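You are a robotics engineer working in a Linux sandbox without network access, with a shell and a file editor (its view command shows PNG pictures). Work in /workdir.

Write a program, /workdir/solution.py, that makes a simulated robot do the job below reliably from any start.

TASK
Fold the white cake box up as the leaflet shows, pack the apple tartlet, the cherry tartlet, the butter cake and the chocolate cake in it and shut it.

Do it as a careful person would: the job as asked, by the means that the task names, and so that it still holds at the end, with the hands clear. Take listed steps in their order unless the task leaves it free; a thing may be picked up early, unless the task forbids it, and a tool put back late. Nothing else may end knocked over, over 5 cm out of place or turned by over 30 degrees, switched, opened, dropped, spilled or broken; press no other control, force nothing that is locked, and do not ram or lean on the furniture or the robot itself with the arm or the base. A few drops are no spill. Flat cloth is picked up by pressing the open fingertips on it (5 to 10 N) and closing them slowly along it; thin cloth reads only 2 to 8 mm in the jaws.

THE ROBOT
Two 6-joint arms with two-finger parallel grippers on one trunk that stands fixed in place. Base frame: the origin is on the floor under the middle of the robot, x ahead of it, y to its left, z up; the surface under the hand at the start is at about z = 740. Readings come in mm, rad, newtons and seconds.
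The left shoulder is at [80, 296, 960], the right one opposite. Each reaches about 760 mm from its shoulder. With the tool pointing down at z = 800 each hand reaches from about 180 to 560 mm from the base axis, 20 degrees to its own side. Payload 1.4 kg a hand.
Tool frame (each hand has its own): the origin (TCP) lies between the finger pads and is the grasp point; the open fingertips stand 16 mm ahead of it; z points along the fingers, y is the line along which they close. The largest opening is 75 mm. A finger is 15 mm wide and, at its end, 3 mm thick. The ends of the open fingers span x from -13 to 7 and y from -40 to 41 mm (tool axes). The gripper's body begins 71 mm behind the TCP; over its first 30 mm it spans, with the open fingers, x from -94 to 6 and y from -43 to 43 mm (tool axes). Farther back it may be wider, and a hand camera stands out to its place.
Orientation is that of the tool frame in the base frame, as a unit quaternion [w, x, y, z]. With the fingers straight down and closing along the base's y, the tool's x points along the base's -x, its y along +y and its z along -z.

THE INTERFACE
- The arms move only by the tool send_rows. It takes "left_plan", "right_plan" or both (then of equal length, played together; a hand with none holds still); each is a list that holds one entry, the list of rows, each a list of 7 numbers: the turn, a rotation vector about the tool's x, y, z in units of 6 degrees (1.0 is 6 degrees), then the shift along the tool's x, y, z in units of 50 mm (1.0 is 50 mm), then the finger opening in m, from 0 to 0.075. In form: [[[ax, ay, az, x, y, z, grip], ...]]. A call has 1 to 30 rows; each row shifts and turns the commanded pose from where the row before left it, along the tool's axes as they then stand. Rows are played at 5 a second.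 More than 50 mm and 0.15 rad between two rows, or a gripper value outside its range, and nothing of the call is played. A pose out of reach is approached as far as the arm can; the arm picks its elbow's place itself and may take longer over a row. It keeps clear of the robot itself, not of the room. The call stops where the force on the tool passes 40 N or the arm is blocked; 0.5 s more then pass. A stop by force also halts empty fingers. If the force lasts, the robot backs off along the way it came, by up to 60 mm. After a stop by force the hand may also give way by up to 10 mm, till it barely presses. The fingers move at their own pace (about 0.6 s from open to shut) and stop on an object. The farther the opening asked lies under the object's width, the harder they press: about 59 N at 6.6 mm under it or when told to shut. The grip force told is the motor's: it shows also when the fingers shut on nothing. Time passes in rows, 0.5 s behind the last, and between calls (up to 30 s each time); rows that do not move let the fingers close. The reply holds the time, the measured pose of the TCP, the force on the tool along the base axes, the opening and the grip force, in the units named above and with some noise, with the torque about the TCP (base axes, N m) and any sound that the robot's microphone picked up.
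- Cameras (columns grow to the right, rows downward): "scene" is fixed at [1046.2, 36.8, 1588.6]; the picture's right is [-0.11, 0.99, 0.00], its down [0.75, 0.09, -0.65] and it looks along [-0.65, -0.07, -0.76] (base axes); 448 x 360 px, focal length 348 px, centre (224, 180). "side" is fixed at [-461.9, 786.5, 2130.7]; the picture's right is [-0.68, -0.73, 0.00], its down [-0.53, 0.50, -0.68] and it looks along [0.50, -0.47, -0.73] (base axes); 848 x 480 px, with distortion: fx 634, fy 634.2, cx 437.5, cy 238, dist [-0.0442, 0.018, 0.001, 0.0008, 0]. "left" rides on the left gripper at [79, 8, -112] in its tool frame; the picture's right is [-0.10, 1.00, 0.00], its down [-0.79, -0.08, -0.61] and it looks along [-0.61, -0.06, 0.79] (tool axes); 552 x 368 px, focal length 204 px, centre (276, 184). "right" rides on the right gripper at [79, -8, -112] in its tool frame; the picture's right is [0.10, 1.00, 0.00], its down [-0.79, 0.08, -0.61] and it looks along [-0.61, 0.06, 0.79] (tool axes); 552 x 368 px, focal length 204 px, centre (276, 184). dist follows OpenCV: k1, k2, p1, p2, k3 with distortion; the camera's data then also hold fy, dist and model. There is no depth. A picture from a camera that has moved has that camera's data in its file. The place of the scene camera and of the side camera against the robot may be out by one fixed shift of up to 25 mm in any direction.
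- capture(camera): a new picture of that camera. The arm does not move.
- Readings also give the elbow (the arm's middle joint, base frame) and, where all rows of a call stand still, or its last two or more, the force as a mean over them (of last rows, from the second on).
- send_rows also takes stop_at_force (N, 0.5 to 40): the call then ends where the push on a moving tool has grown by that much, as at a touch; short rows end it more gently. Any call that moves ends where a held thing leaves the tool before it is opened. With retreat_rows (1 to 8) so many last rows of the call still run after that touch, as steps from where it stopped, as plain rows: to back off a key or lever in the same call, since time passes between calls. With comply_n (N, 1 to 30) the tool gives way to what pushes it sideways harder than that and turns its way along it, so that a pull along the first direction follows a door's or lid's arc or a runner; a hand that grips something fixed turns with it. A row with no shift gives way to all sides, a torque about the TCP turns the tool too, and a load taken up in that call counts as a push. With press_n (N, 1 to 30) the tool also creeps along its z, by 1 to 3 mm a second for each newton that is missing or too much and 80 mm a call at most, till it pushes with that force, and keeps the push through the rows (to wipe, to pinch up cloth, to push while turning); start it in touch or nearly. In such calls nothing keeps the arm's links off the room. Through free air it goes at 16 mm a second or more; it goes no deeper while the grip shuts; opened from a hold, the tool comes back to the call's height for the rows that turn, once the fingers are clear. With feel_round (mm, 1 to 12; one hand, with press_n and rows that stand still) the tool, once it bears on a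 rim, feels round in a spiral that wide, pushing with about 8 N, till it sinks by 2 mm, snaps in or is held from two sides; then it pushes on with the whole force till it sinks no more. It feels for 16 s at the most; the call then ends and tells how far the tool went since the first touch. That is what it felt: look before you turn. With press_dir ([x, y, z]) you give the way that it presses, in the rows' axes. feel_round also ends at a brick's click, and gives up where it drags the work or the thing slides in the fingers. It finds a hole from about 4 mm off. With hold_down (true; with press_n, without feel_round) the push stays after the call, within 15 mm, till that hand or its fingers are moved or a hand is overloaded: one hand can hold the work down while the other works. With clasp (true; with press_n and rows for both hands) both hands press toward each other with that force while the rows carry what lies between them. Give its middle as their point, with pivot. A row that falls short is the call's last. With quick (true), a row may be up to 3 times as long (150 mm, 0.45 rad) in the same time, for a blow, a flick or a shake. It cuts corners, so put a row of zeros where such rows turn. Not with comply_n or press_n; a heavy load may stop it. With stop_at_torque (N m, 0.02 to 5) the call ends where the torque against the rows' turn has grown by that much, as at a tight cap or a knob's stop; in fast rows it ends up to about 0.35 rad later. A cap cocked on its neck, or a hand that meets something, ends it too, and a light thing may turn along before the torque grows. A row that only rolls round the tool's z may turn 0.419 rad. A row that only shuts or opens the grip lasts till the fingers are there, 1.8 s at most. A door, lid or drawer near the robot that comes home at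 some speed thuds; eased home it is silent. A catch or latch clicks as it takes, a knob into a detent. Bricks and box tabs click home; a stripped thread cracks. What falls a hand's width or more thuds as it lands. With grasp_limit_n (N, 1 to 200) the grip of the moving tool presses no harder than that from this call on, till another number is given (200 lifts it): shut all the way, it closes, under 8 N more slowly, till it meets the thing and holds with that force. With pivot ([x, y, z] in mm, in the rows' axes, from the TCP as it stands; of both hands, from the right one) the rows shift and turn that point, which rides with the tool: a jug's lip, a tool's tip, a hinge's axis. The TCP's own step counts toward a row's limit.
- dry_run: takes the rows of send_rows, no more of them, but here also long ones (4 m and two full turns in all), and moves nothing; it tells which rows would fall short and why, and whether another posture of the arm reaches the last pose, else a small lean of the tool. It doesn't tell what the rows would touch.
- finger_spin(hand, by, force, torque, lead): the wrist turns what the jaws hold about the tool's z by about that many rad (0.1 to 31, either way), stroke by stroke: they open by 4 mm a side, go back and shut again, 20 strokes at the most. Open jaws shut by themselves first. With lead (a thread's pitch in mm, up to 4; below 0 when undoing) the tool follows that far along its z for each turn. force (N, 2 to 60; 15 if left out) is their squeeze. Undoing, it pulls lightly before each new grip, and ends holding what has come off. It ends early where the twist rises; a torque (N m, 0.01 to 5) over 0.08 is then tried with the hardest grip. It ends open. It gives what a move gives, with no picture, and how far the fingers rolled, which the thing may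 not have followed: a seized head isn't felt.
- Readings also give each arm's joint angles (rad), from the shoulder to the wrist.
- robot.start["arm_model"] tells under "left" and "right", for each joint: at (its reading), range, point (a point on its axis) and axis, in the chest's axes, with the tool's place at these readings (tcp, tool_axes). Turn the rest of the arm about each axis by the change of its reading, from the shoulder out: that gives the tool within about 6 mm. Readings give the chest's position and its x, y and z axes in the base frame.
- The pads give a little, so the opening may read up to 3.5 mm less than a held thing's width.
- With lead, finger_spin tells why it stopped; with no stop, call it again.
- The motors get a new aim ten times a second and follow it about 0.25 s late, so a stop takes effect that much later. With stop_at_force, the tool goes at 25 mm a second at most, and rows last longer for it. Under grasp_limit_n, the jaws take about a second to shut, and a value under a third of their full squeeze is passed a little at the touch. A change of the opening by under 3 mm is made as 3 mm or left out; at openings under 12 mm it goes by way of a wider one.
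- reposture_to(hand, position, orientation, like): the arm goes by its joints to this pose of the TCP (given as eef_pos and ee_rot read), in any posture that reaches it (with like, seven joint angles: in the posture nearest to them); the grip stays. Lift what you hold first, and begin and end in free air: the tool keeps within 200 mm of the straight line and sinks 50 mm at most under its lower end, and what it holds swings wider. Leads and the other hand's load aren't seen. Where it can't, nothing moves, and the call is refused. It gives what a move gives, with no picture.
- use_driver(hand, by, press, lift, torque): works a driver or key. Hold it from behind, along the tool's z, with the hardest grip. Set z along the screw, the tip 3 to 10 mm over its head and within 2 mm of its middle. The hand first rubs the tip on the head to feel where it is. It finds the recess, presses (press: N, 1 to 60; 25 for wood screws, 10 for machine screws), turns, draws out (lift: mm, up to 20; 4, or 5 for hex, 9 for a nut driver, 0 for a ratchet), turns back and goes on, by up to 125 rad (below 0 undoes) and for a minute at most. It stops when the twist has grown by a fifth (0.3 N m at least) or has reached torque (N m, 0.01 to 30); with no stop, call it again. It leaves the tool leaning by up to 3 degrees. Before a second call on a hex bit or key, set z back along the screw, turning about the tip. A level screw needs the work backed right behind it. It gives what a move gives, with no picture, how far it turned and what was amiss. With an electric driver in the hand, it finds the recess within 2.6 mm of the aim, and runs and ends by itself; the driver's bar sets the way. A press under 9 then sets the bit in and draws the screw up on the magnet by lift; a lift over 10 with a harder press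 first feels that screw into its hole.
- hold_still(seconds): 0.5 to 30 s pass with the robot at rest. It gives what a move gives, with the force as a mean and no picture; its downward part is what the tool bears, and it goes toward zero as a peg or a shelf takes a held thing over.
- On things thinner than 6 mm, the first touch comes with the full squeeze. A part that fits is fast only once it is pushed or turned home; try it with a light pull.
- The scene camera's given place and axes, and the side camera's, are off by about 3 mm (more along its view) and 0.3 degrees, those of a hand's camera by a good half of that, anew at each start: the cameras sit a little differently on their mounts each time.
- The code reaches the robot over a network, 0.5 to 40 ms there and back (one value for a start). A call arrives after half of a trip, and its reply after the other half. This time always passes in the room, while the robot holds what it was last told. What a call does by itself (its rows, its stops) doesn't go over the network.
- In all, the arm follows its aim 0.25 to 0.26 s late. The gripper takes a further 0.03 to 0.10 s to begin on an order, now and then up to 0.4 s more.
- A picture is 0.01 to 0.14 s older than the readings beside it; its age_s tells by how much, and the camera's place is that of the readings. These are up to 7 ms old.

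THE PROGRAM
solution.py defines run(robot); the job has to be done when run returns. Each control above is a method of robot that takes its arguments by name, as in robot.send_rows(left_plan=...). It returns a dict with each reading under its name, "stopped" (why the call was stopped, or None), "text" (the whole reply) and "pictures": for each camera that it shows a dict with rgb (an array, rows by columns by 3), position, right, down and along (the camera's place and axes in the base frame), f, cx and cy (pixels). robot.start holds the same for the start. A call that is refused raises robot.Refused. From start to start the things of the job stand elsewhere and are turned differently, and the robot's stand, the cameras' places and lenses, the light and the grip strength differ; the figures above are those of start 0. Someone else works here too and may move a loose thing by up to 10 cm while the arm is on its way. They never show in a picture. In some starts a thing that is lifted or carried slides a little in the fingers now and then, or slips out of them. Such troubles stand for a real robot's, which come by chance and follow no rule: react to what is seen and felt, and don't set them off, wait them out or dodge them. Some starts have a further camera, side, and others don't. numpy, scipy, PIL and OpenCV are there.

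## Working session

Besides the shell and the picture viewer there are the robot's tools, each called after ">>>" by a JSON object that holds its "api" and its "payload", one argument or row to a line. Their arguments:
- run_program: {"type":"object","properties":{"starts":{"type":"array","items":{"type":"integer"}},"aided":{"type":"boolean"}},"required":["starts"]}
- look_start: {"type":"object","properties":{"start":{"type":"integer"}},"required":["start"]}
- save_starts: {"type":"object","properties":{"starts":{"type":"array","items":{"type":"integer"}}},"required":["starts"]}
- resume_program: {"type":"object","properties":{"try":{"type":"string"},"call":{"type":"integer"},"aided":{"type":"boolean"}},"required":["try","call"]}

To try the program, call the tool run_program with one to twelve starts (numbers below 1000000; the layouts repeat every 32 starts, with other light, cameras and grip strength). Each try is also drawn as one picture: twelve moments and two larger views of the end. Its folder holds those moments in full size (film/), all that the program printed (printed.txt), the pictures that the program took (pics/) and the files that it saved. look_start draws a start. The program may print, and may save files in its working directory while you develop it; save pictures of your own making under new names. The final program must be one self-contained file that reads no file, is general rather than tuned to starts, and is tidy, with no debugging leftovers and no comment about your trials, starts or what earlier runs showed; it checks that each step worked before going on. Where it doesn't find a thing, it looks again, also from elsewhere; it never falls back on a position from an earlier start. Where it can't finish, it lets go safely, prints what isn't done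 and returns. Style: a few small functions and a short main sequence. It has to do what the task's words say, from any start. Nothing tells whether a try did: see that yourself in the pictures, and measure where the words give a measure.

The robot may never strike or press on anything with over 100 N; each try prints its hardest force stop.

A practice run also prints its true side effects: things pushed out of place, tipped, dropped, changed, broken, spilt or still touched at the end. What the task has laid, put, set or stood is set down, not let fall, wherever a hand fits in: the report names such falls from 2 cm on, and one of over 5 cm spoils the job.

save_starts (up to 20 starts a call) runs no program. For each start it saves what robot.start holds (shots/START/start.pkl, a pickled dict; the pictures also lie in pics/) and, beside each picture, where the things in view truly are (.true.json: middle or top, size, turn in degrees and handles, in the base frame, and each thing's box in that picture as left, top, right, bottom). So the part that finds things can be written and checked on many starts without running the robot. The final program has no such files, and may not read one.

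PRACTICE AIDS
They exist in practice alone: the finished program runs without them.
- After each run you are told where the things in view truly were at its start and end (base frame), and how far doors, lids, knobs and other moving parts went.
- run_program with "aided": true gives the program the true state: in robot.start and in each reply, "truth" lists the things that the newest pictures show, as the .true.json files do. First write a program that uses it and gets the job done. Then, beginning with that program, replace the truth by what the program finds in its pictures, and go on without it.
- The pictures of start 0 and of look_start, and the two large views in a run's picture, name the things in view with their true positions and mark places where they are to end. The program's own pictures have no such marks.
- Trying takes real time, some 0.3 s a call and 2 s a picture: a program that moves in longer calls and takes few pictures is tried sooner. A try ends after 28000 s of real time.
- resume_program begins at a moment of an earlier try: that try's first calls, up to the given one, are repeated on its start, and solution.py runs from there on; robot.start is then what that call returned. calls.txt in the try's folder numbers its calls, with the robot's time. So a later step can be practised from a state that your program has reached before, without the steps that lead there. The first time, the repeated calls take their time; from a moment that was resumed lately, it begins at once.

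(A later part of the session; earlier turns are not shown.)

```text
truly, at the end (base frame, mm): white cake box middle [468.0, -16.0, 741.0], turned -2.0 degrees; apple tartlet middle [440.0, 12.0, 752.0], turned -98.0 degrees; white cake box inside top [468.0, -14.0, 743.0], turned -2.0 degrees; cherry tartlet middle [430.0, -46.0, 752.0], turned 102.0 degrees; butter cake middle [507.0, 16.0, 752.0], turned -145.0 degrees; chocolate cake middle [501.0, -45.0, 752.0], turned -106.0 degrees; cake board middle [365.0, -271.0, 744.0], turned 98.0 degrees; tartlet board middle [467.0, 314.0, 744.0], turned -11.0 degrees; white cake box left front ear middle [408.0, -84.0, 765.0], turned to 89.6 degrees (shut 90.0, open 0.0); white cake box left back ear middle [410.0, 58.0, 765.0], turned to 89.4 degrees (shut 90.0, open 0.0); white cake box wall top middle [465.0, -87.0, 789.0], turned to 88.4 degrees (shut 90.0, open 0.0); white cake box front wall middle [465.0, -90.0, 765.0], turned to 89.4 degrees (shut 90.0, open 0.0); white cake box inner wall middle [465.0, -83.0, 766.0], turned to 90.7 degrees (shut 90.0, open 0.0); white cake box back wall middle [471.0, 60.0, 765.0], turned to 87.4 degrees (shut 90.0, open 0.0); white cake box lid flap middle [465.0, -78.0, 767.0], turned to 85.9 degrees (shut 90.0, open 0.0); white cake box right front ear middle [522.0, -89.0, 765.0], turned to 89.6 degrees (shut 90.0, open 0.0)
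truly, parts that move: white cake box right side turns from 90 (shut) to 0 (open) degrees: 0 at the start, 0 to 147.1 on the way, 90 at the end; white cake box right front ear turns from 90 (shut) to 0 (open) degrees: -0 at the start, -29.6 to 150.6 on the way, 89.6 at the end; white cake box right back ear turns from 90 (shut) to 0 (open) degrees: 0 at the start, -29.5 to 151.3 on the way, 89.4 at the end; white cake box front wall turns from 90 (shut) to 0 (open) degrees: -0 at the start, -2.7 to 90.9 on the way, 89.4 at the end; white cake box left front ear turns from 90 (shut) to 0 (open) degrees: -0 at the start, -19.8 to 154.5 on the way, 89.6 at the end; white cake box wall top turns from 90 (shut) to 0 (open) degrees: -0 at the start, -0.1 to 97.6 on the way, 88.4 at the end; white cake box inner wall turns from 90 (shut) to 0 (open) degrees: 0 at the start, 0 to 110 on the way, 90.7 at the end; white cake box back wall turns from 90 (shut) to 0 (open) degrees: -0 at the start, -10.7 to 90.5 on the way, 87.4 at the end

start 5086: the program ran to its end; ended at 1447 s after 709 calls; force stops 0; side effects: none; picture: runs/090_start5086/film.png
truly, at the start (base frame, mm): white cake box middle [414.0, 112.0, 741.0], turned -81.0 degrees; apple tartlet middle [442.0, 429.0, 757.0], turned 135.0 degrees; white cake box inside top [416.0, 112.0, 743.0], turned -81.0 degrees; cherry tartlet middle [382.0, 368.0, 757.0], turned 175.0 degrees; butter cake middle [428.0, -178.0, 757.0], turned 52.0 degrees; chocolate cake middle [468.0, -102.0, 757.0], turned 92.0 degrees; white cake box left front ear middle [298.0, 204.0, 741.0], turned to -0.0 degrees (shut 90.0, open 0.0); white cake box right front ear middle [333.0, -13.0, 741.0], turned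 to -0.0 degrees (shut 90.0, open 0.0); white cake box left side middle [397.0, 221.0, 741.0], turned to 0.0 degrees (shut 90.0, open 0.0); white cake box inner wall middle [265.0, 87.0, 741.0], turned to 0.0 degrees (shut 90.0, open 0.0); white cake box wall top middle [291.0, 92.0, 741.0], turned to -0.0 degrees (shut 90.0, open 0.0); white cake box front wall middle [318.0, 96.0, 741.0], turned to -0.0 degrees (shut 90.0, open 0.0); white cake box right side middle [432.0, 3.0, 741.0], turned to 0.0 degrees (shut 90.0, open 0.0); white cake box left back ear middle [493.0, 236.0, 741.0], turned to 0.0 degrees (shut 90.0, open 0.0); tartlet board middle [412.0, 398.0, 744.0], turned 135.0 degrees; white cake box back wall middle [511.0, 127.0, 741.0], turned to -0.0 degrees (shut 90.0, open 0.0)
truly, at the end (base frame, mm): white cake box middle [388.0, 63.0, 741.0], turned -2.0 degrees; apple tartlet middle [356.0, 93.0, 752.0], turned 73.0 degrees; white cake box inside top [388.0, 65.0, 743.0], turned -2.0 degrees; cherry tartlet middle [352.0, 37.0, 752.0], turned 68.0 degrees; butter cake middle [424.0, 94.0, 752.0], turned 76.0 degrees; chocolate cake middle [421.0, 33.0, 752.0], turned 151.0 degrees; tartlet board middle [412.0, 398.0, 744.0], turned 135.0 degrees; white cake box left back ear middle [330.0, 136.0, 765.0], turned to 89.4 degrees (shut 90.0, open 0.0); white cake box back wall middle [390.0, 138.0, 765.0], turned to 87.6 degrees (shut 90.0, open 0.0); white cake box right back ear middle [450.0, 132.0, 765.0], turned to 89.5 degrees (shut 90.0, open 0.0); white cake box left lid wing middle [306.0, 70.0, 770.0], turned to 90.7 degrees (shut 90.0, open 0.0); white cake box lid middle [388.0, 70.0, 787.0], turned to 93.3 degrees (shut 90.0,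 open 0.0); white cake box left side middle [301.0, 66.0, 765.0], turned to 89.3 degrees (shut 90.0, open 0.0); cake board middle [448.0, -140.0, 744.0], turned -28.0 degrees; white cake box right lid wing middle [467.0, 65.0, 770.0], turned to 98.3 degrees (shut 90.0, open 0.0); white cake box right side middle [474.0, 60.0, 765.0], turned to 89.9 degrees (shut 90.0, open 0.0)
truly, parts that move: white cake box left front ear turns from 90 (shut) to 0 (open) degrees: -0 at the start, -14.8 to 153.3 on the way, 89.6 at the end; white cake box right front ear turns from 90 (shut) to 0 (open) degrees: -0 at the start, -28.3 to 155.5 on the way, 89.6 at the end; white cake box left side turns from 90 (shut) to 0 (open) degrees: 0 at the start, 0 to 141.6 on the way, 89.3 at the end; white cake box inner wall turns from 90 (shut) to 0 (open) degrees: 0 at the start, 0 to 110.8 on the way, 91.5 at the end; white cake box wall top turns from 90 (shut) to 0 (open) degrees: -0 at the start, -0.2 to 98.1 on the way, 88.6 at the end; white cake box front wall turns from 90 (shut) to 0 (open) degrees: -0 at the start, -0.2 to 90.7 on the way, 89.4 at the end; white cake box right side turns from 90 (shut) to 0 (open) degrees: 0 at the start, 0 to 146.8 on the way, 89.9 at the end; white cake box left back ear turns from 90 (shut) to 0 (open) degrees: 0 at the start, -14.8 to 151.2 on the way, 89.4 at the end

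start 5064: the program ran to its end; ended at 1691 s after 750 calls; force stops 2, the hardest at 50 N; side effects: none; picture: runs/090_start5064/film.png
truly, at the start (base frame, mm): white cake box middle [335.0, -4.0, 741.0], turned -86.0 degrees; apple tartlet middle [340.0, 368.0, 757.0], turned 116.0 degrees; white cake box inside top [337.0, -4.0, 743.0], turned -86.0 degrees; cherry tartlet middle [262.0, 331.0, 757.0], turned 156.0 degrees; butter cake middle [554.0, -258.0, 757.0], turned 179.0 degrees; chocolate cake middle [469.0, -272.0, 757.0], turned -141.0 degrees; white cake box right side middle [343.0, -114.0, 741.0], turned to 0.0 degrees (shut 90.0, open 0.0); white cake box right front ear middle [244.0, -121.0, 741.0], turned to -0.0 degrees (shut 90.0, open 0.0); white cake box front wall middle [238.0, -11.0, 741.0], turned to -0.0 degrees (shut 90.0, open 0.0); white cake box right back ear middle [440.0, -106.0, 741.0], turned to 0.0 degrees (shut 90.0, open 0.0); white cake box wall top middle [211.0, -13.0, 741.0], turned to -0.0 degrees (shut 90.0, open 0.0); white cake box inner wall middle [185.0, -15.0, 741.0], turned to 0.0 degrees (shut 90.0, open 0.0); white cake box left side middle [327.0, 106.0, 741.0], turned to 0.0 degrees (shut 90.0, open 0.0); white cake box back wall middle [433.0, 3.0, 741.0], turned to -0.0 degrees (shut 90.0, open 0.0); white cake box left front ear middle [228.0, 98.0, 741.0], turned to -0.0 degrees (shut 90.0, open 0.0); white cake box left back ear middle [424.0, 113.0, 741.0], turned to 0.0 degrees (shut 90.0, open 0.0)
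truly, at the end (base frame, mm): white cake box middle [429.0, 29.0, 742.0], turned -27.0 degrees; apple tartlet middle [340.0, 368.0, 757.0], turned 116.0 degrees; white cake box inside top [430.0, 31.0, 743.0], turned -27.0 degrees; cherry tartlet middle [262.0, 331.0, 757.0], turned 156.0 degrees; butter cake middle [554.0, -258.0, 757.0], turned 179.0 degrees; chocolate cake middle [469.0, -272.0, 757.0], turned -141.0 degrees; tartlet board middle [301.0, 349.0, 744.0], turned 116.0 degrees; white cake box left lid wing middle [429.0, 247.0, 742.0], turned to 1.1 degrees (shut 90.0, open 0.0); cake board middle [511.0, -265.0, 744.0], turned 99.0 degrees; white cake box left back ear middle [405.0, 123.0, 769.0], turned to 87.2 degrees (shut 90.0, open 0.0); white cake box lid flap middle [557.0, 276.0, 742.0], turned to 0.5 degrees (shut 90.0, open 0.0); white cake box inner wall middle [378.0, -70.0, 808.0], turned to -0.2 degrees (shut 90.0, open 0.0); white cake box lid middle [516.0, 198.0, 741.0], turned to 0.0 degrees (shut 90.0, open 0.0); white cake box left side middle [349.0, 71.0, 765.0], turned to 80.1 degrees (shut 90.0, open 0.0); white cake box wall top middle [382.0, -63.0, 782.0], turned to 21.0 degrees (shut 90.0, open 0.0); white cake box back wall middle [474.0, 116.0, 741.0], turned to -0.0 degrees (shut 90.0, open 0.0)
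truly, parts that move: white cake box right side turns from 90 (shut) to 0 (open) degrees: 0 at the start, 0 to 143.4 on the way, 68.1 at the end; white cake box right front ear turns from 90 (shut) to 0 (open) degrees: -0 at the start, -20.1 to 149.7 on the way, 76.6 at the end; white cake box front wall turns from 90 (shut) to 0 (open) degrees: -0 at the start, -0.9 to 92.6 on the way, 52.7 at the end; white cake box right back ear turns from 90 (shut) to 0 (open) degrees: 0 at the start, -20.1 to 150.8 on the way, 86.7 at the end; white cake box wall top turns from 90 (shut) to 0 (open) degrees: -0 at the start, -0.2 to 93.8 on the way, 21 at the end; white cake box inner wall turns from 90 (shut) to 0 (open) degrees: 0 at the start, -5.5 to 14.7 on the way, -0.2 at the end; white cake box left side turns from 90 (shut) to 0 (open) degrees: 0 at the start, 0 to 142.3 on the way, 80.1 at the end; white cake box back wall turns from 90 (shut) to 0 (open) degrees: -0 at the start, -5.9 to 11.9 on the way, -0 at the end
Letting go and looking again: the inner wall does not go down
Letting go and looking again: an arm was stopped
Letting go and looking again: an arm was stopped
Letting go and looking again: the inner wall does not go down
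Letting go and looking again: the front wall has sprung open
Letting go and looking again: the inner wall does not go down
Letting go and looking again: the front wall has sprung open
Letting go and looking again: the front wall has sprung open
Letting go and looking again: the front wall has sprung open
Not done: close front tabs
Not done: pry right wing
Not done: pry left wing
Not done: bend right wing
Not done: bend left wing
Not done: fold flap flap
Not done: pack cakes
Not done: shut lid

start 5018: the program ran to its end; ended at 1249 s after 611 calls; force stops 0; side effects: none; picture: runs/090_start5018/film.png
truly, at the start (base frame, mm): white cake box middle [358.0, 48.0, 741.0], turned 161.0 degrees; apple tartlet middle [350.0, 440.0, 757.0], turned -156.0 degrees; white cake box inside top [358.0, 47.0, 743.0], turned 161.0 degrees; cherry tartlet middle [386.0, 361.0, 757.0], turned -116.0 degrees; butter cake middle [530.0, -313.0, 757.0], turned -178.0 degrees; chocolate cake middle [446.0, -332.0, 757.0], turned -138.0 degrees; white cake box lid middle [297.0, -132.0, 741.0], turned to 0.0 degrees (shut 90.0, open 0.0); white cake box inner wall middle [407.0, 192.0, 741.0], turned to 0.0 degrees (shut 90.0, open 0.0); white cake box back wall middle [327.0, -44.0, 741.0], turned to -0.0 degrees (shut 90.0, open 0.0); white cake box wall top middle [398.0, 167.0, 741.0], turned to -0.0 degrees (shut 90.0, open 0.0); white cake box front wall middle [390.0, 141.0, 741.0], turned to -0.0 degrees (shut 90.0, open 0.0); white cake box right front ear middle [286.0, 178.0, 741.0], turned to -0.0 degrees (shut 90.0, open 0.0); white cake box left lid wing middle [391.0, -167.0, 741.0], turned to 0.0 degrees (shut 90.0, open 0.0); white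 cake box left back ear middle [431.0, -79.0, 741.0], turned to 0.0 degrees (shut 90.0, open 0.0); white cake box right lid wing middle [202.0, -103.0, 741.0], turned to 0.0 degrees (shut 90.0, open 0.0); white cake box lid flap middle [269.0, -215.0, 741.0], turned to 0.0 degrees (shut 90.0, open 0.0)
truly, at the end (base frame, mm): white cake box middle [455.0, -6.0, 741.0], turned -1.0 degrees; white cake box inside top [455.0, -4.0, 743.0], turned -1.0 degrees; butter cake middle [491.0, 30.0, 752.0], turned -128.0 degrees; chocolate cake middle [488.0, -37.0, 752.0], turned -73.0 degrees; tartlet board middle [368.0, 401.0, 744.0], turned -156.0 degrees; cake board middle [488.0, -323.0, 744.0], turned 102.0 degrees; white cake box left front ear middle [396.0, -76.0, 765.0], turned to 89.6 degrees (shut 90.0, open 0.0); white cake box wall top middle [454.0, -77.0, 789.0], turned to 89.8 degrees (shut 90.0, open 0.0); white cake box left back ear middle [396.0, 66.0, 765.0], turned to 89.4 degrees (shut 90.0, open 0.0); white cake box front wall middle [454.0, -80.0, 765.0], turned to 89.4 degrees (shut 90.0, open 0.0); white cake box inner wall middle [454.0, -73.0, 765.0], turned to 90.3 degrees (shut 90.0, open 0.0); white cake box lid flap middle [454.0, -69.0, 767.0], turned to 85.6 degrees (shut 90.0, open 0.0); white cake box back wall middle [457.0, 69.0, 765.0], turned to 87.9 degrees (shut 90.0, open 0.0); white cake box right front ear middle [511.0, -78.0, 765.0], turned to 89.6 degrees (shut 90.0, open 0.0); white cake box left side middle [369.0, -4.0, 765.0], turned to 89.3 degrees (shut 90.0, open 0.0); white cake box left lid wing middle [373.0, 0.0, 769.0], turned to 87.7 degrees (shut 90.0, open 0.0)
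truly, parts that move: white cake box lid turns from 90 (shut) to 0 (open) degrees: 0 at the start, -0.3 to 93.1 on the way, 93.1 at the end; white cake box inner wall turns from 90 (shut) to 0 (open) degrees: 0 at the start, 0 to 108.9 on the way, 90.3 at the end; white cake box back wall turns from 90 (shut) to 0 (open) degrees: -0 at the start, -2.4 to 90.5 on the way, 87.9 at the end; white cake box wall top turns from 90 (shut) to 0 (open) degrees: -0 at the start, -0.2 to 97.8 on the way, 89.8 at the end; white cake box front wall turns from 90 (shut) to 0 (open) degrees: -0 at the start, -3.7 to 90.7 on the way, 89.4 at the end; white cake box right front ear turns from 90 (shut) to 0 (open) degrees: -0 at the start, -19.9 to 155.4 on the way, 89.6 at the end; white cake box left lid wing turns from 90 (shut) to 0 (open) degrees: 0 at the start, 0 to 154.2 on the way, 87.7 at the end; white cake box left back ear turns from 90 (shut) to 0 (open) degrees: 0 at the start, -31.9 to 150.3 on the way, 89.4 at the end
```

```bash
cd /workdir; cat tools/R; grep -n "STEP\|TROUBLE" runs/090_start5064/log.txt | cut -c1-100; n=$(grep -n "STEP tip_forward" runs/090_start5064/log.txt | head -1 | cut -d: -f1); sed -n "$((n-6)),$((n+48))p" runs/090_start5064/log.txt | cut -c1-290
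```

```text
#!/usr/bin/env python3
"""R NNN: one line or so per start of a run."""
import sys, glob, re, os
n = sys.argv[1] if sys.argv[1:] else sorted(os.listdir('/workdir/runs'))[-1][:3]
for d in sorted(glob.glob(f'/workdir/runs/{n}_*'), key=lambda d: int(d.split('start')[1])):
    L = open(d + '/log.txt').read().splitlines() if os.path.exists(d + '/log.txt') else []
    out, step = [], ''
    for l in L:
        if l.startswith('STEP'): step = ' '.join(l.split()[1:-1])
        if l.startswith('SAVED'): num = l.split()[1]
        if l.startswith('TROUBLE'): out.append(f'[{num if step else ""} {step}: {l[8:]}]')
        if 'DEBUG ERROR' in l: out.append(l[:80])
    pr = open(d + '/printed.txt').read().strip().splitlines() if os.path.exists(d + '/printed.txt') else []
    print(d.split('start')[1], 'steps', sum(l.startswith('STEP') for l in L), 'moves', sum(l.startswith('plan move') for l in L), 'stops', sum(l.startswith('STOP') and 'left the tool' not in l for l in L), 'short', sum(l.startswith('SHORT') for l in L), ' '.join(out)[:600], '|', (pr[0] + ' .. ' + pr[-1] if pr else '')[:150])
10:STEP pry right side 54.3
25:STEP pry left side 113.4
38:STEP bend right side 154.1
55:STEP bend left side 216.9
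71:STEP tuck right front ear 281.3
80:STEP tuck right back ear 332.5
90:STEP tuck left front ear 381.0
99:STEP tuck left back ear 429.1
108:STEP tip_forward front 479.7
123:STEP close_front tabs 541.4
140:TROUBLE the inner wall does not go down
147:STEP close_front tabs 657.1
155:TROUBLE an arm was stopped
163:STEP close_front tabs 746.8
175:TROUBLE an arm was stopped
184:STEP close_front tabs 850.6
199:TROUBLE the inner wall does not go down
206:STEP close_front tabs 953.8
229:TROUBLE the front wall has sprung open
236:STEP close_front tabs 1114.9
254:TROUBLE the inner wall does not go down
262:STEP close_front tabs 1230.3
285:TROUBLE the front wall has sprung open
291:STEP close_front tabs 1386.7
320:TROUBLE the front wall has sprung open
327:STEP close_front tabs 1569.4
348:TROUBLE the front wall has sprung open
  look191 164 179 264 [ 2.3  1.   1.8 -0.1 -0.1 -0.1] rs:91~1/85 
  look196 134 151 203 [ 0.2 -0.2 -0.7 -0.1  0.3 -0.1]  
 199 pinched off [-0.3 -3.1 -0.3] [-0.7 -0.3  0.1] F [-1.2 -2.   0.5] w 2.1 54.2 oF [-0.2  0.5 12.2] | [395.   2. 742. -89.   0.] lbe=3.9 lfe=87.3 ls=85.9 rfe=87.7
 202 bent off [0.  1.7 0.4] [ 0.6  0.4 -0. ] F [ 1.3  2.  -0.4] w 2.1 54.4 oF [ 0.4 -0.  11.3] | [395.   2. 742. -89.   0.] lbe=151.1 lfe=87.3 ls=86.6 rbe=88.8 rfe=87.7 rs=85.0
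 208 folded off [-2.1  0.7 -2.5] [-0.3  0.6 -0.3] F [-0.  -0.3 -0.5] w 34.0 0.0 oF [-0.6  0.4 -0.6] | [395.   2. 742. -89.   0.] lbe=89.2 lfe=87.3 ls=84.4 rbe=88.8 rfe=87.7
  look209 259 283 377 [-1.1  1.1  1.5  0.2  0.   0. ] ls:90~2/84 
STEP tip_forward front 479.7
SAVED 209 at call 209
plan move [398.   4. -89.] [420.   0. -50.]
  look213 127 165 281 [ 3.5 -1.1 -0.4 -0.2 -0.6  0.1] rs:91~1/85 ls:90~1/84 
 216 pinched off [-1.8  1.1  3. ] [-0.4  0.5 -0.1] F [-0.1 -0.3 -0.4] w 2.0 54.0 oF [0.  1.3 0.2] | [395.   5. 742. -89.   0.] lbe=89.1 lfe=87.2 ls=84.2 rbe=88.7 rfe=87.7 rs=90.0
  look219 171 215 293 [-1.1  1.5  5.   0.   0.4 -0.4] rs:91~1/85 ls:91~1/84 
 220 moved off [-3.4  2.6  3.7] [ 0.2  0.7 -0.2] F [-0.5  1.2  0. ] w 34.0 0.1 oF [0.8 1.  0.3] | [415.   6. 742. -51.   0.] lfe=87.2 ls=84.2 rbe=88.7 rfe=87.7 rs=85.1
plan tip the box onto the front ('left', np.float64(0.0)) ('right', np.float64(6.0))
  look222 254 282 329 [ 3.9  2.9 -1.6  0.4 -0.4  0.5] rs:91~1/85 ls:91~1/84 
  look226 104 131 324 [-2.9 -1.1 -0.4  0.  -0.1 -0. ] rs:91~1/85 ls:91~1/84 
 229 pinched off [-0.4 -2.1  1. ] [-0.7  0.1  0. ] F [-0.1  0.8  2.1] w 2.1 54.5 oF [ 0.2  0.4 13.3] | [414.   6. 742. -51.   0.] lbe=89.0 lfe=87.2 ls=91.1 rbe=88.7 rfe=87.7 rs=85.0
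 231 tipped off [ 0.5 -1.3  6.6] [-0.7 -0.3 -0. ] F [0.1 0.3 0.4] w 2.1 54.2 oF [-0.8 -1.1 15.3] | [397.  -9. 802. -51.  46.] fro=37.3 lbe=89.0 lfe=87.2 ls=90.8 rbe=88.7 rfe=87.1 rs=84.9 top=8.7
 238 down off [-1.8 -2.4 -0.1] [-0.8  0.2 -0.2] F [ 1.9  0.5 -0.9] w 34.1 0.1 oF [ 0.1 -1.  -1. ] | [414.   4. 742. -51.   0.] fro=18.3 lbe=89.0 lfe=86.7 ls=84.5 rbe=88.7 rfe=87.1 rs=84.9
  inspect left 47.6
  look241 80 105 125 [ 1.2 -0.   3.1 -0.   0.1 -0.1] rs:90~1/85 ls:91~1/84 fro:19~1/18 
STEP close_front tabs 541.4
SAVED 241 at call 241
plan roll the front wall over ('right', 0.0) ('left', np.float64(1.0))
  look243 110 120 259 [-0.5 -2.  -0.6 -0.2  0.2  0.2] ls:91~1/84 
  look247 105 127 189 [-1.   0.1  1.2 -0.1  0.   0.2] ls:91~1/84 
 248 behind off [-4.9 -1.8  1.4] [-0.2  0.8  0.2] F [ 0.2 -0.4 -0.1] w 12.0 0.0 oF [ 1.4 -0.1 18.2] | [414.   5. 741. -51.   0.] fro=18.3 lbe=89.0 lfe=86.7 ls=84.4 rbe=88.7 rfe=87.1 rs=84.9
 251 rolled off [-1.1  2.4  5.1] [ 0.3  0.  -0.4] F [ 1.2  3.5 11. ] w 48.5 0.6 oF [ 0.8  0.1 17.4] | [414.   5. 741. -51.   0.] fro=74.1 inn=13.0 lbe=89.0 lfe=88.7 ls=90.0 rbe=88.7 rfe=88.7 rs=90.0 top=93.8
 253 down 38.5 off [-1.7 -5.3 16.6] [-1.5  0.4 -0.7] F [ 1.8 -2.9 20.2] w 35.3 0.0 oF [ 1.4 -0.1 17.6] | [414.   5. 741. -51.   0.] fro=76.4 inn=14.7 lbe=89.0 lfe=89.8 ls=90.1 rbe=88.7 rfe=89.8 rs=90.1 top=92.5
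 255 drawn 40.5 off [-1.5  7.2 18.6] [ 1.5  0.2 -0.5] F [ 0.9 -1.8 14.6] w 16.3 2.7 oF [ 0.3 -0.1 18. ] | [414.   5. 741. -51.   0.] fro=90.7 inn=3.3 lbe=89.0 lfe=94.0 ls=88.9 rbe=88.7 rfe=94.0 rs=88.9 top=85.5
 258 down 40.8 off [-1.4  7.3 11. ] [ 1.1 -0.3 -0.4] F [ 0.8  0.3 15.1] w 35.5 0.1 oF [ 0.2 -0.8 17.9] | [414.   5. 741. -51.   0.] fro=90.6 inn=5.0 lbe=89.0 lfe=93.2 ls=88.7 rbe=88.7 rfe=92.5 rs=88.8 top=83.8
 260 drawn 40.7 off [-1.2  7.9 10.9] [ 1.9 -0.4 -0.3] F [ 0.3 -1.5 12.3] w 15.7 2.2 oF [ 0.9 -1.5 18.1] | [414.   5. 741. -51.   0.] fro=90.6 inn=2.9 lbe=89.0 lfe=92.2 ls=88.9 rbe=88.7 rfe=92.3 rs=88.9 top=85.4
 263 down 40.4 off [-0.4  7.3 10.7] [ 1.  -0.3 -0.5] F [ 0.1  0.  17.4] w 36.1 0.1 oF [ 0.4  0.  16.9] | [414.   5. 741. -51.   0.] fro=90.6 inn=4.3 lbe=89.0 lfe=91.5 ls=88.9 rbe=88.7 rfe=91.4 rs=88.9 top=84.5
 265 drawn 40.6 off [ 0.   7.2 10.9] [ 1.7 -0.4 -0.4] F [ 0.1 -0.8 14. ] w 15.2 1.3 oF [-0.1 -1.1 18. ] | [414.   5. 741. -51.   0.] fro=90.6 inn=2.5 lbe=89.0 lfe=91.4 ls=89.0 rbe=88.7 rfe=91.3 rs=89.0 top=85.9
 268 down 40.6 off [-0.4  6.6  9.3] [ 1.2 -0.4 -0.3] F [ 0.6  0.1 17.9] w 35.7 0.0 oF [ 1.   0.5 17.3] | [414.   5. 741. -51.   0.] fro=90.6 inn=4.9 lbe=89.0 lfe=91.0 ls=88.9 rbe=88.7 rfe=91.0 rs=88.9 top=84.0
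 270 drawn 40.8 off [-0.4  7.   9.5] [ 1.4 -0.5 -0.3] F [ 1.3 -0.9 13.8] w 15.8 1.2 oF [ 0.3 -0.4 18.1] | [414.   5. 741. -51.   0.] fro=90.6 inn=3.0 lbe=89.0 lfe=90.9 ls=89.1 rbe=88.7 rfe=90.9 rs=89.1 top=85.9
 273 down 40.4 off [-0.5  6.3  9.7] [ 1.1 -0.8 -0.4] F [ 0.7 -0.3 20.5] w 36.2 0.0 oF [ 0.6 -0.4 16.8] | [414.   5. 741. -51.   0.] fro=90.5 inn=5.0 lbe=89.0 lfe=90.0 ls=89.0 rbe=88.7 rfe=90.0 rs=89.0 top=84.1
 275 drawn 40.6 off [0.5 6.9 9.9] [ 1.5 -0.8 -0.4] F [-0.1 -0.9 15.7] w 15.6 1.5 oF [ 0.6 -0.6 17.6] | [414.   5. 741. -51.   0.] fro=90.5 inn=3.0 lbe=89.0 lfe=90.0 ls=89.1 rbe=88.7 rfe=90.0 rs=89.1 top=86.1
TROUBLE the inner wall does not go down
RESYNC right [ 0.3  0.2 -1.4  1.4 -1.   0.3]
  look287 198 245 329 [ 1.  -1.4 -1.  -0.   0.4 -0.4] ls:89~1/84 fro:49~1/52 top:35~3/51 inn:21~3/1 
  look289 193 194 209 [ 1.  -0.9 -1.2  0.1 -0.4  0.4] ls:89~1/84 top:35~3/51 inn:21~3/1 
  look294 230 265 412 [ 0.6  1.7  2.  -0.1  0.  -0.1] rs:87~1/82 ls:89~1/84 fro:50~2/52 top:37~6/51 inn:23~5/1 
  look296 168 169 245 [-0.7 -0.3 -0.6 -0.  -0.1 -0.1] ls:89~1/84 top:37~6/0 inn:23~5/0 
survey [414.8   7.  -50.8] [414.   6. 742. -51.   0.] low 3 tall 3
STEP close_front tabs 657.1
SAVED 298 at call 298
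plan roll the front wall over ('right', 0.0) ('left', np.float64(1.0))
  look301 102 104 267 [ 1.2 -0.1 -0.1 -0.2  0.2  0.3] rs:86~1/82 ls:89~1/84 top:34~4/51 inn:21~4/1 
  look305 181 190 320 [-1.3 -2.  -1.5 -0.2 -0.1  0.2] ls:89~1/84 top:31~2/51 inn:20~4/1 
 306 behind off [ 2.2 -3.  -4.4] [-0.4 -0.   0.1] F [-0.7 -1.6 -0.3] w 12.3 0.1 oF [-0.3  0.1 17.6] | [414.   6. 741. -51.   0.] fro=51.5 lbe=89.0 lfe=87.3 ls=84.3 rbe=88.8 rfe=88.0 rs=82.0 top=50.7
 309 rolled off [  6.1 -35.3 -20.6] [-7.6 -1.8  0.2] F [-0.1  1.1  0.3] w 46.7 0.1 oF [ 0.3 -0.6 17.1] | [414.   6. 741. -51.   0.] fro=40.7 lbe=89.0 lfe=87.3 ls=84.3 rbe=88.8 rfe=85.2 rs=82.0 top=50.6
STOP stopped in row 6 (right hand): the force on the tool passed its limit at 40 N (the readings are from after the stop); the commanded pose is now the measured one
TROUBLE an arm was stopped
RESYNC right [-0.3 -0.9  1.7 -1.7 -0.4 -0.1]
```

```bash
cd /workdir; ls; ls dev | tail -30; md5sum dev/final_v1.py solution.py; wc -l src/*.py
```

```text
dev
pics
runs
shots
solution.py
src
start0
tools
view
h2.py
kin.py
main.py
none.py
p1.py
probe_in.pkl
r.py
rig.py
src_ctx10a
src_ctx11a
src_ctx12a
src_ctx13a
src_ctx14a
src_ctx15a
src_ctx16a
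src_ctx17a
src_ctx18a
src_ctx19a
src_ctx19a_keep
src_ctx20a
src_ctx21a
src_ctx21b
src_ctx22a
src_ctx6
src_ctx7
src_ctx8
src_ctx9a
vis.py
vis2.py
x.py
52379262c9ed54796a192a8e2a0caadc  dev/final_v1.py
7646992ae5fca9bc956df4d4d2da8271  solution.py
   139 src/a_geo.py
    77 src/b_box.py
   169 src/c_arm.py
   198 src/d_vis.py
   118 src/dbg.py
   255 src/e_rig.py
   128 src/f_find.py
   262 src/g_plan.py
   319 src/h_fold.py
   104 src/i_pack.py
   143 src/j_shut.py
    64 src/k_main.py
  1976 total
```

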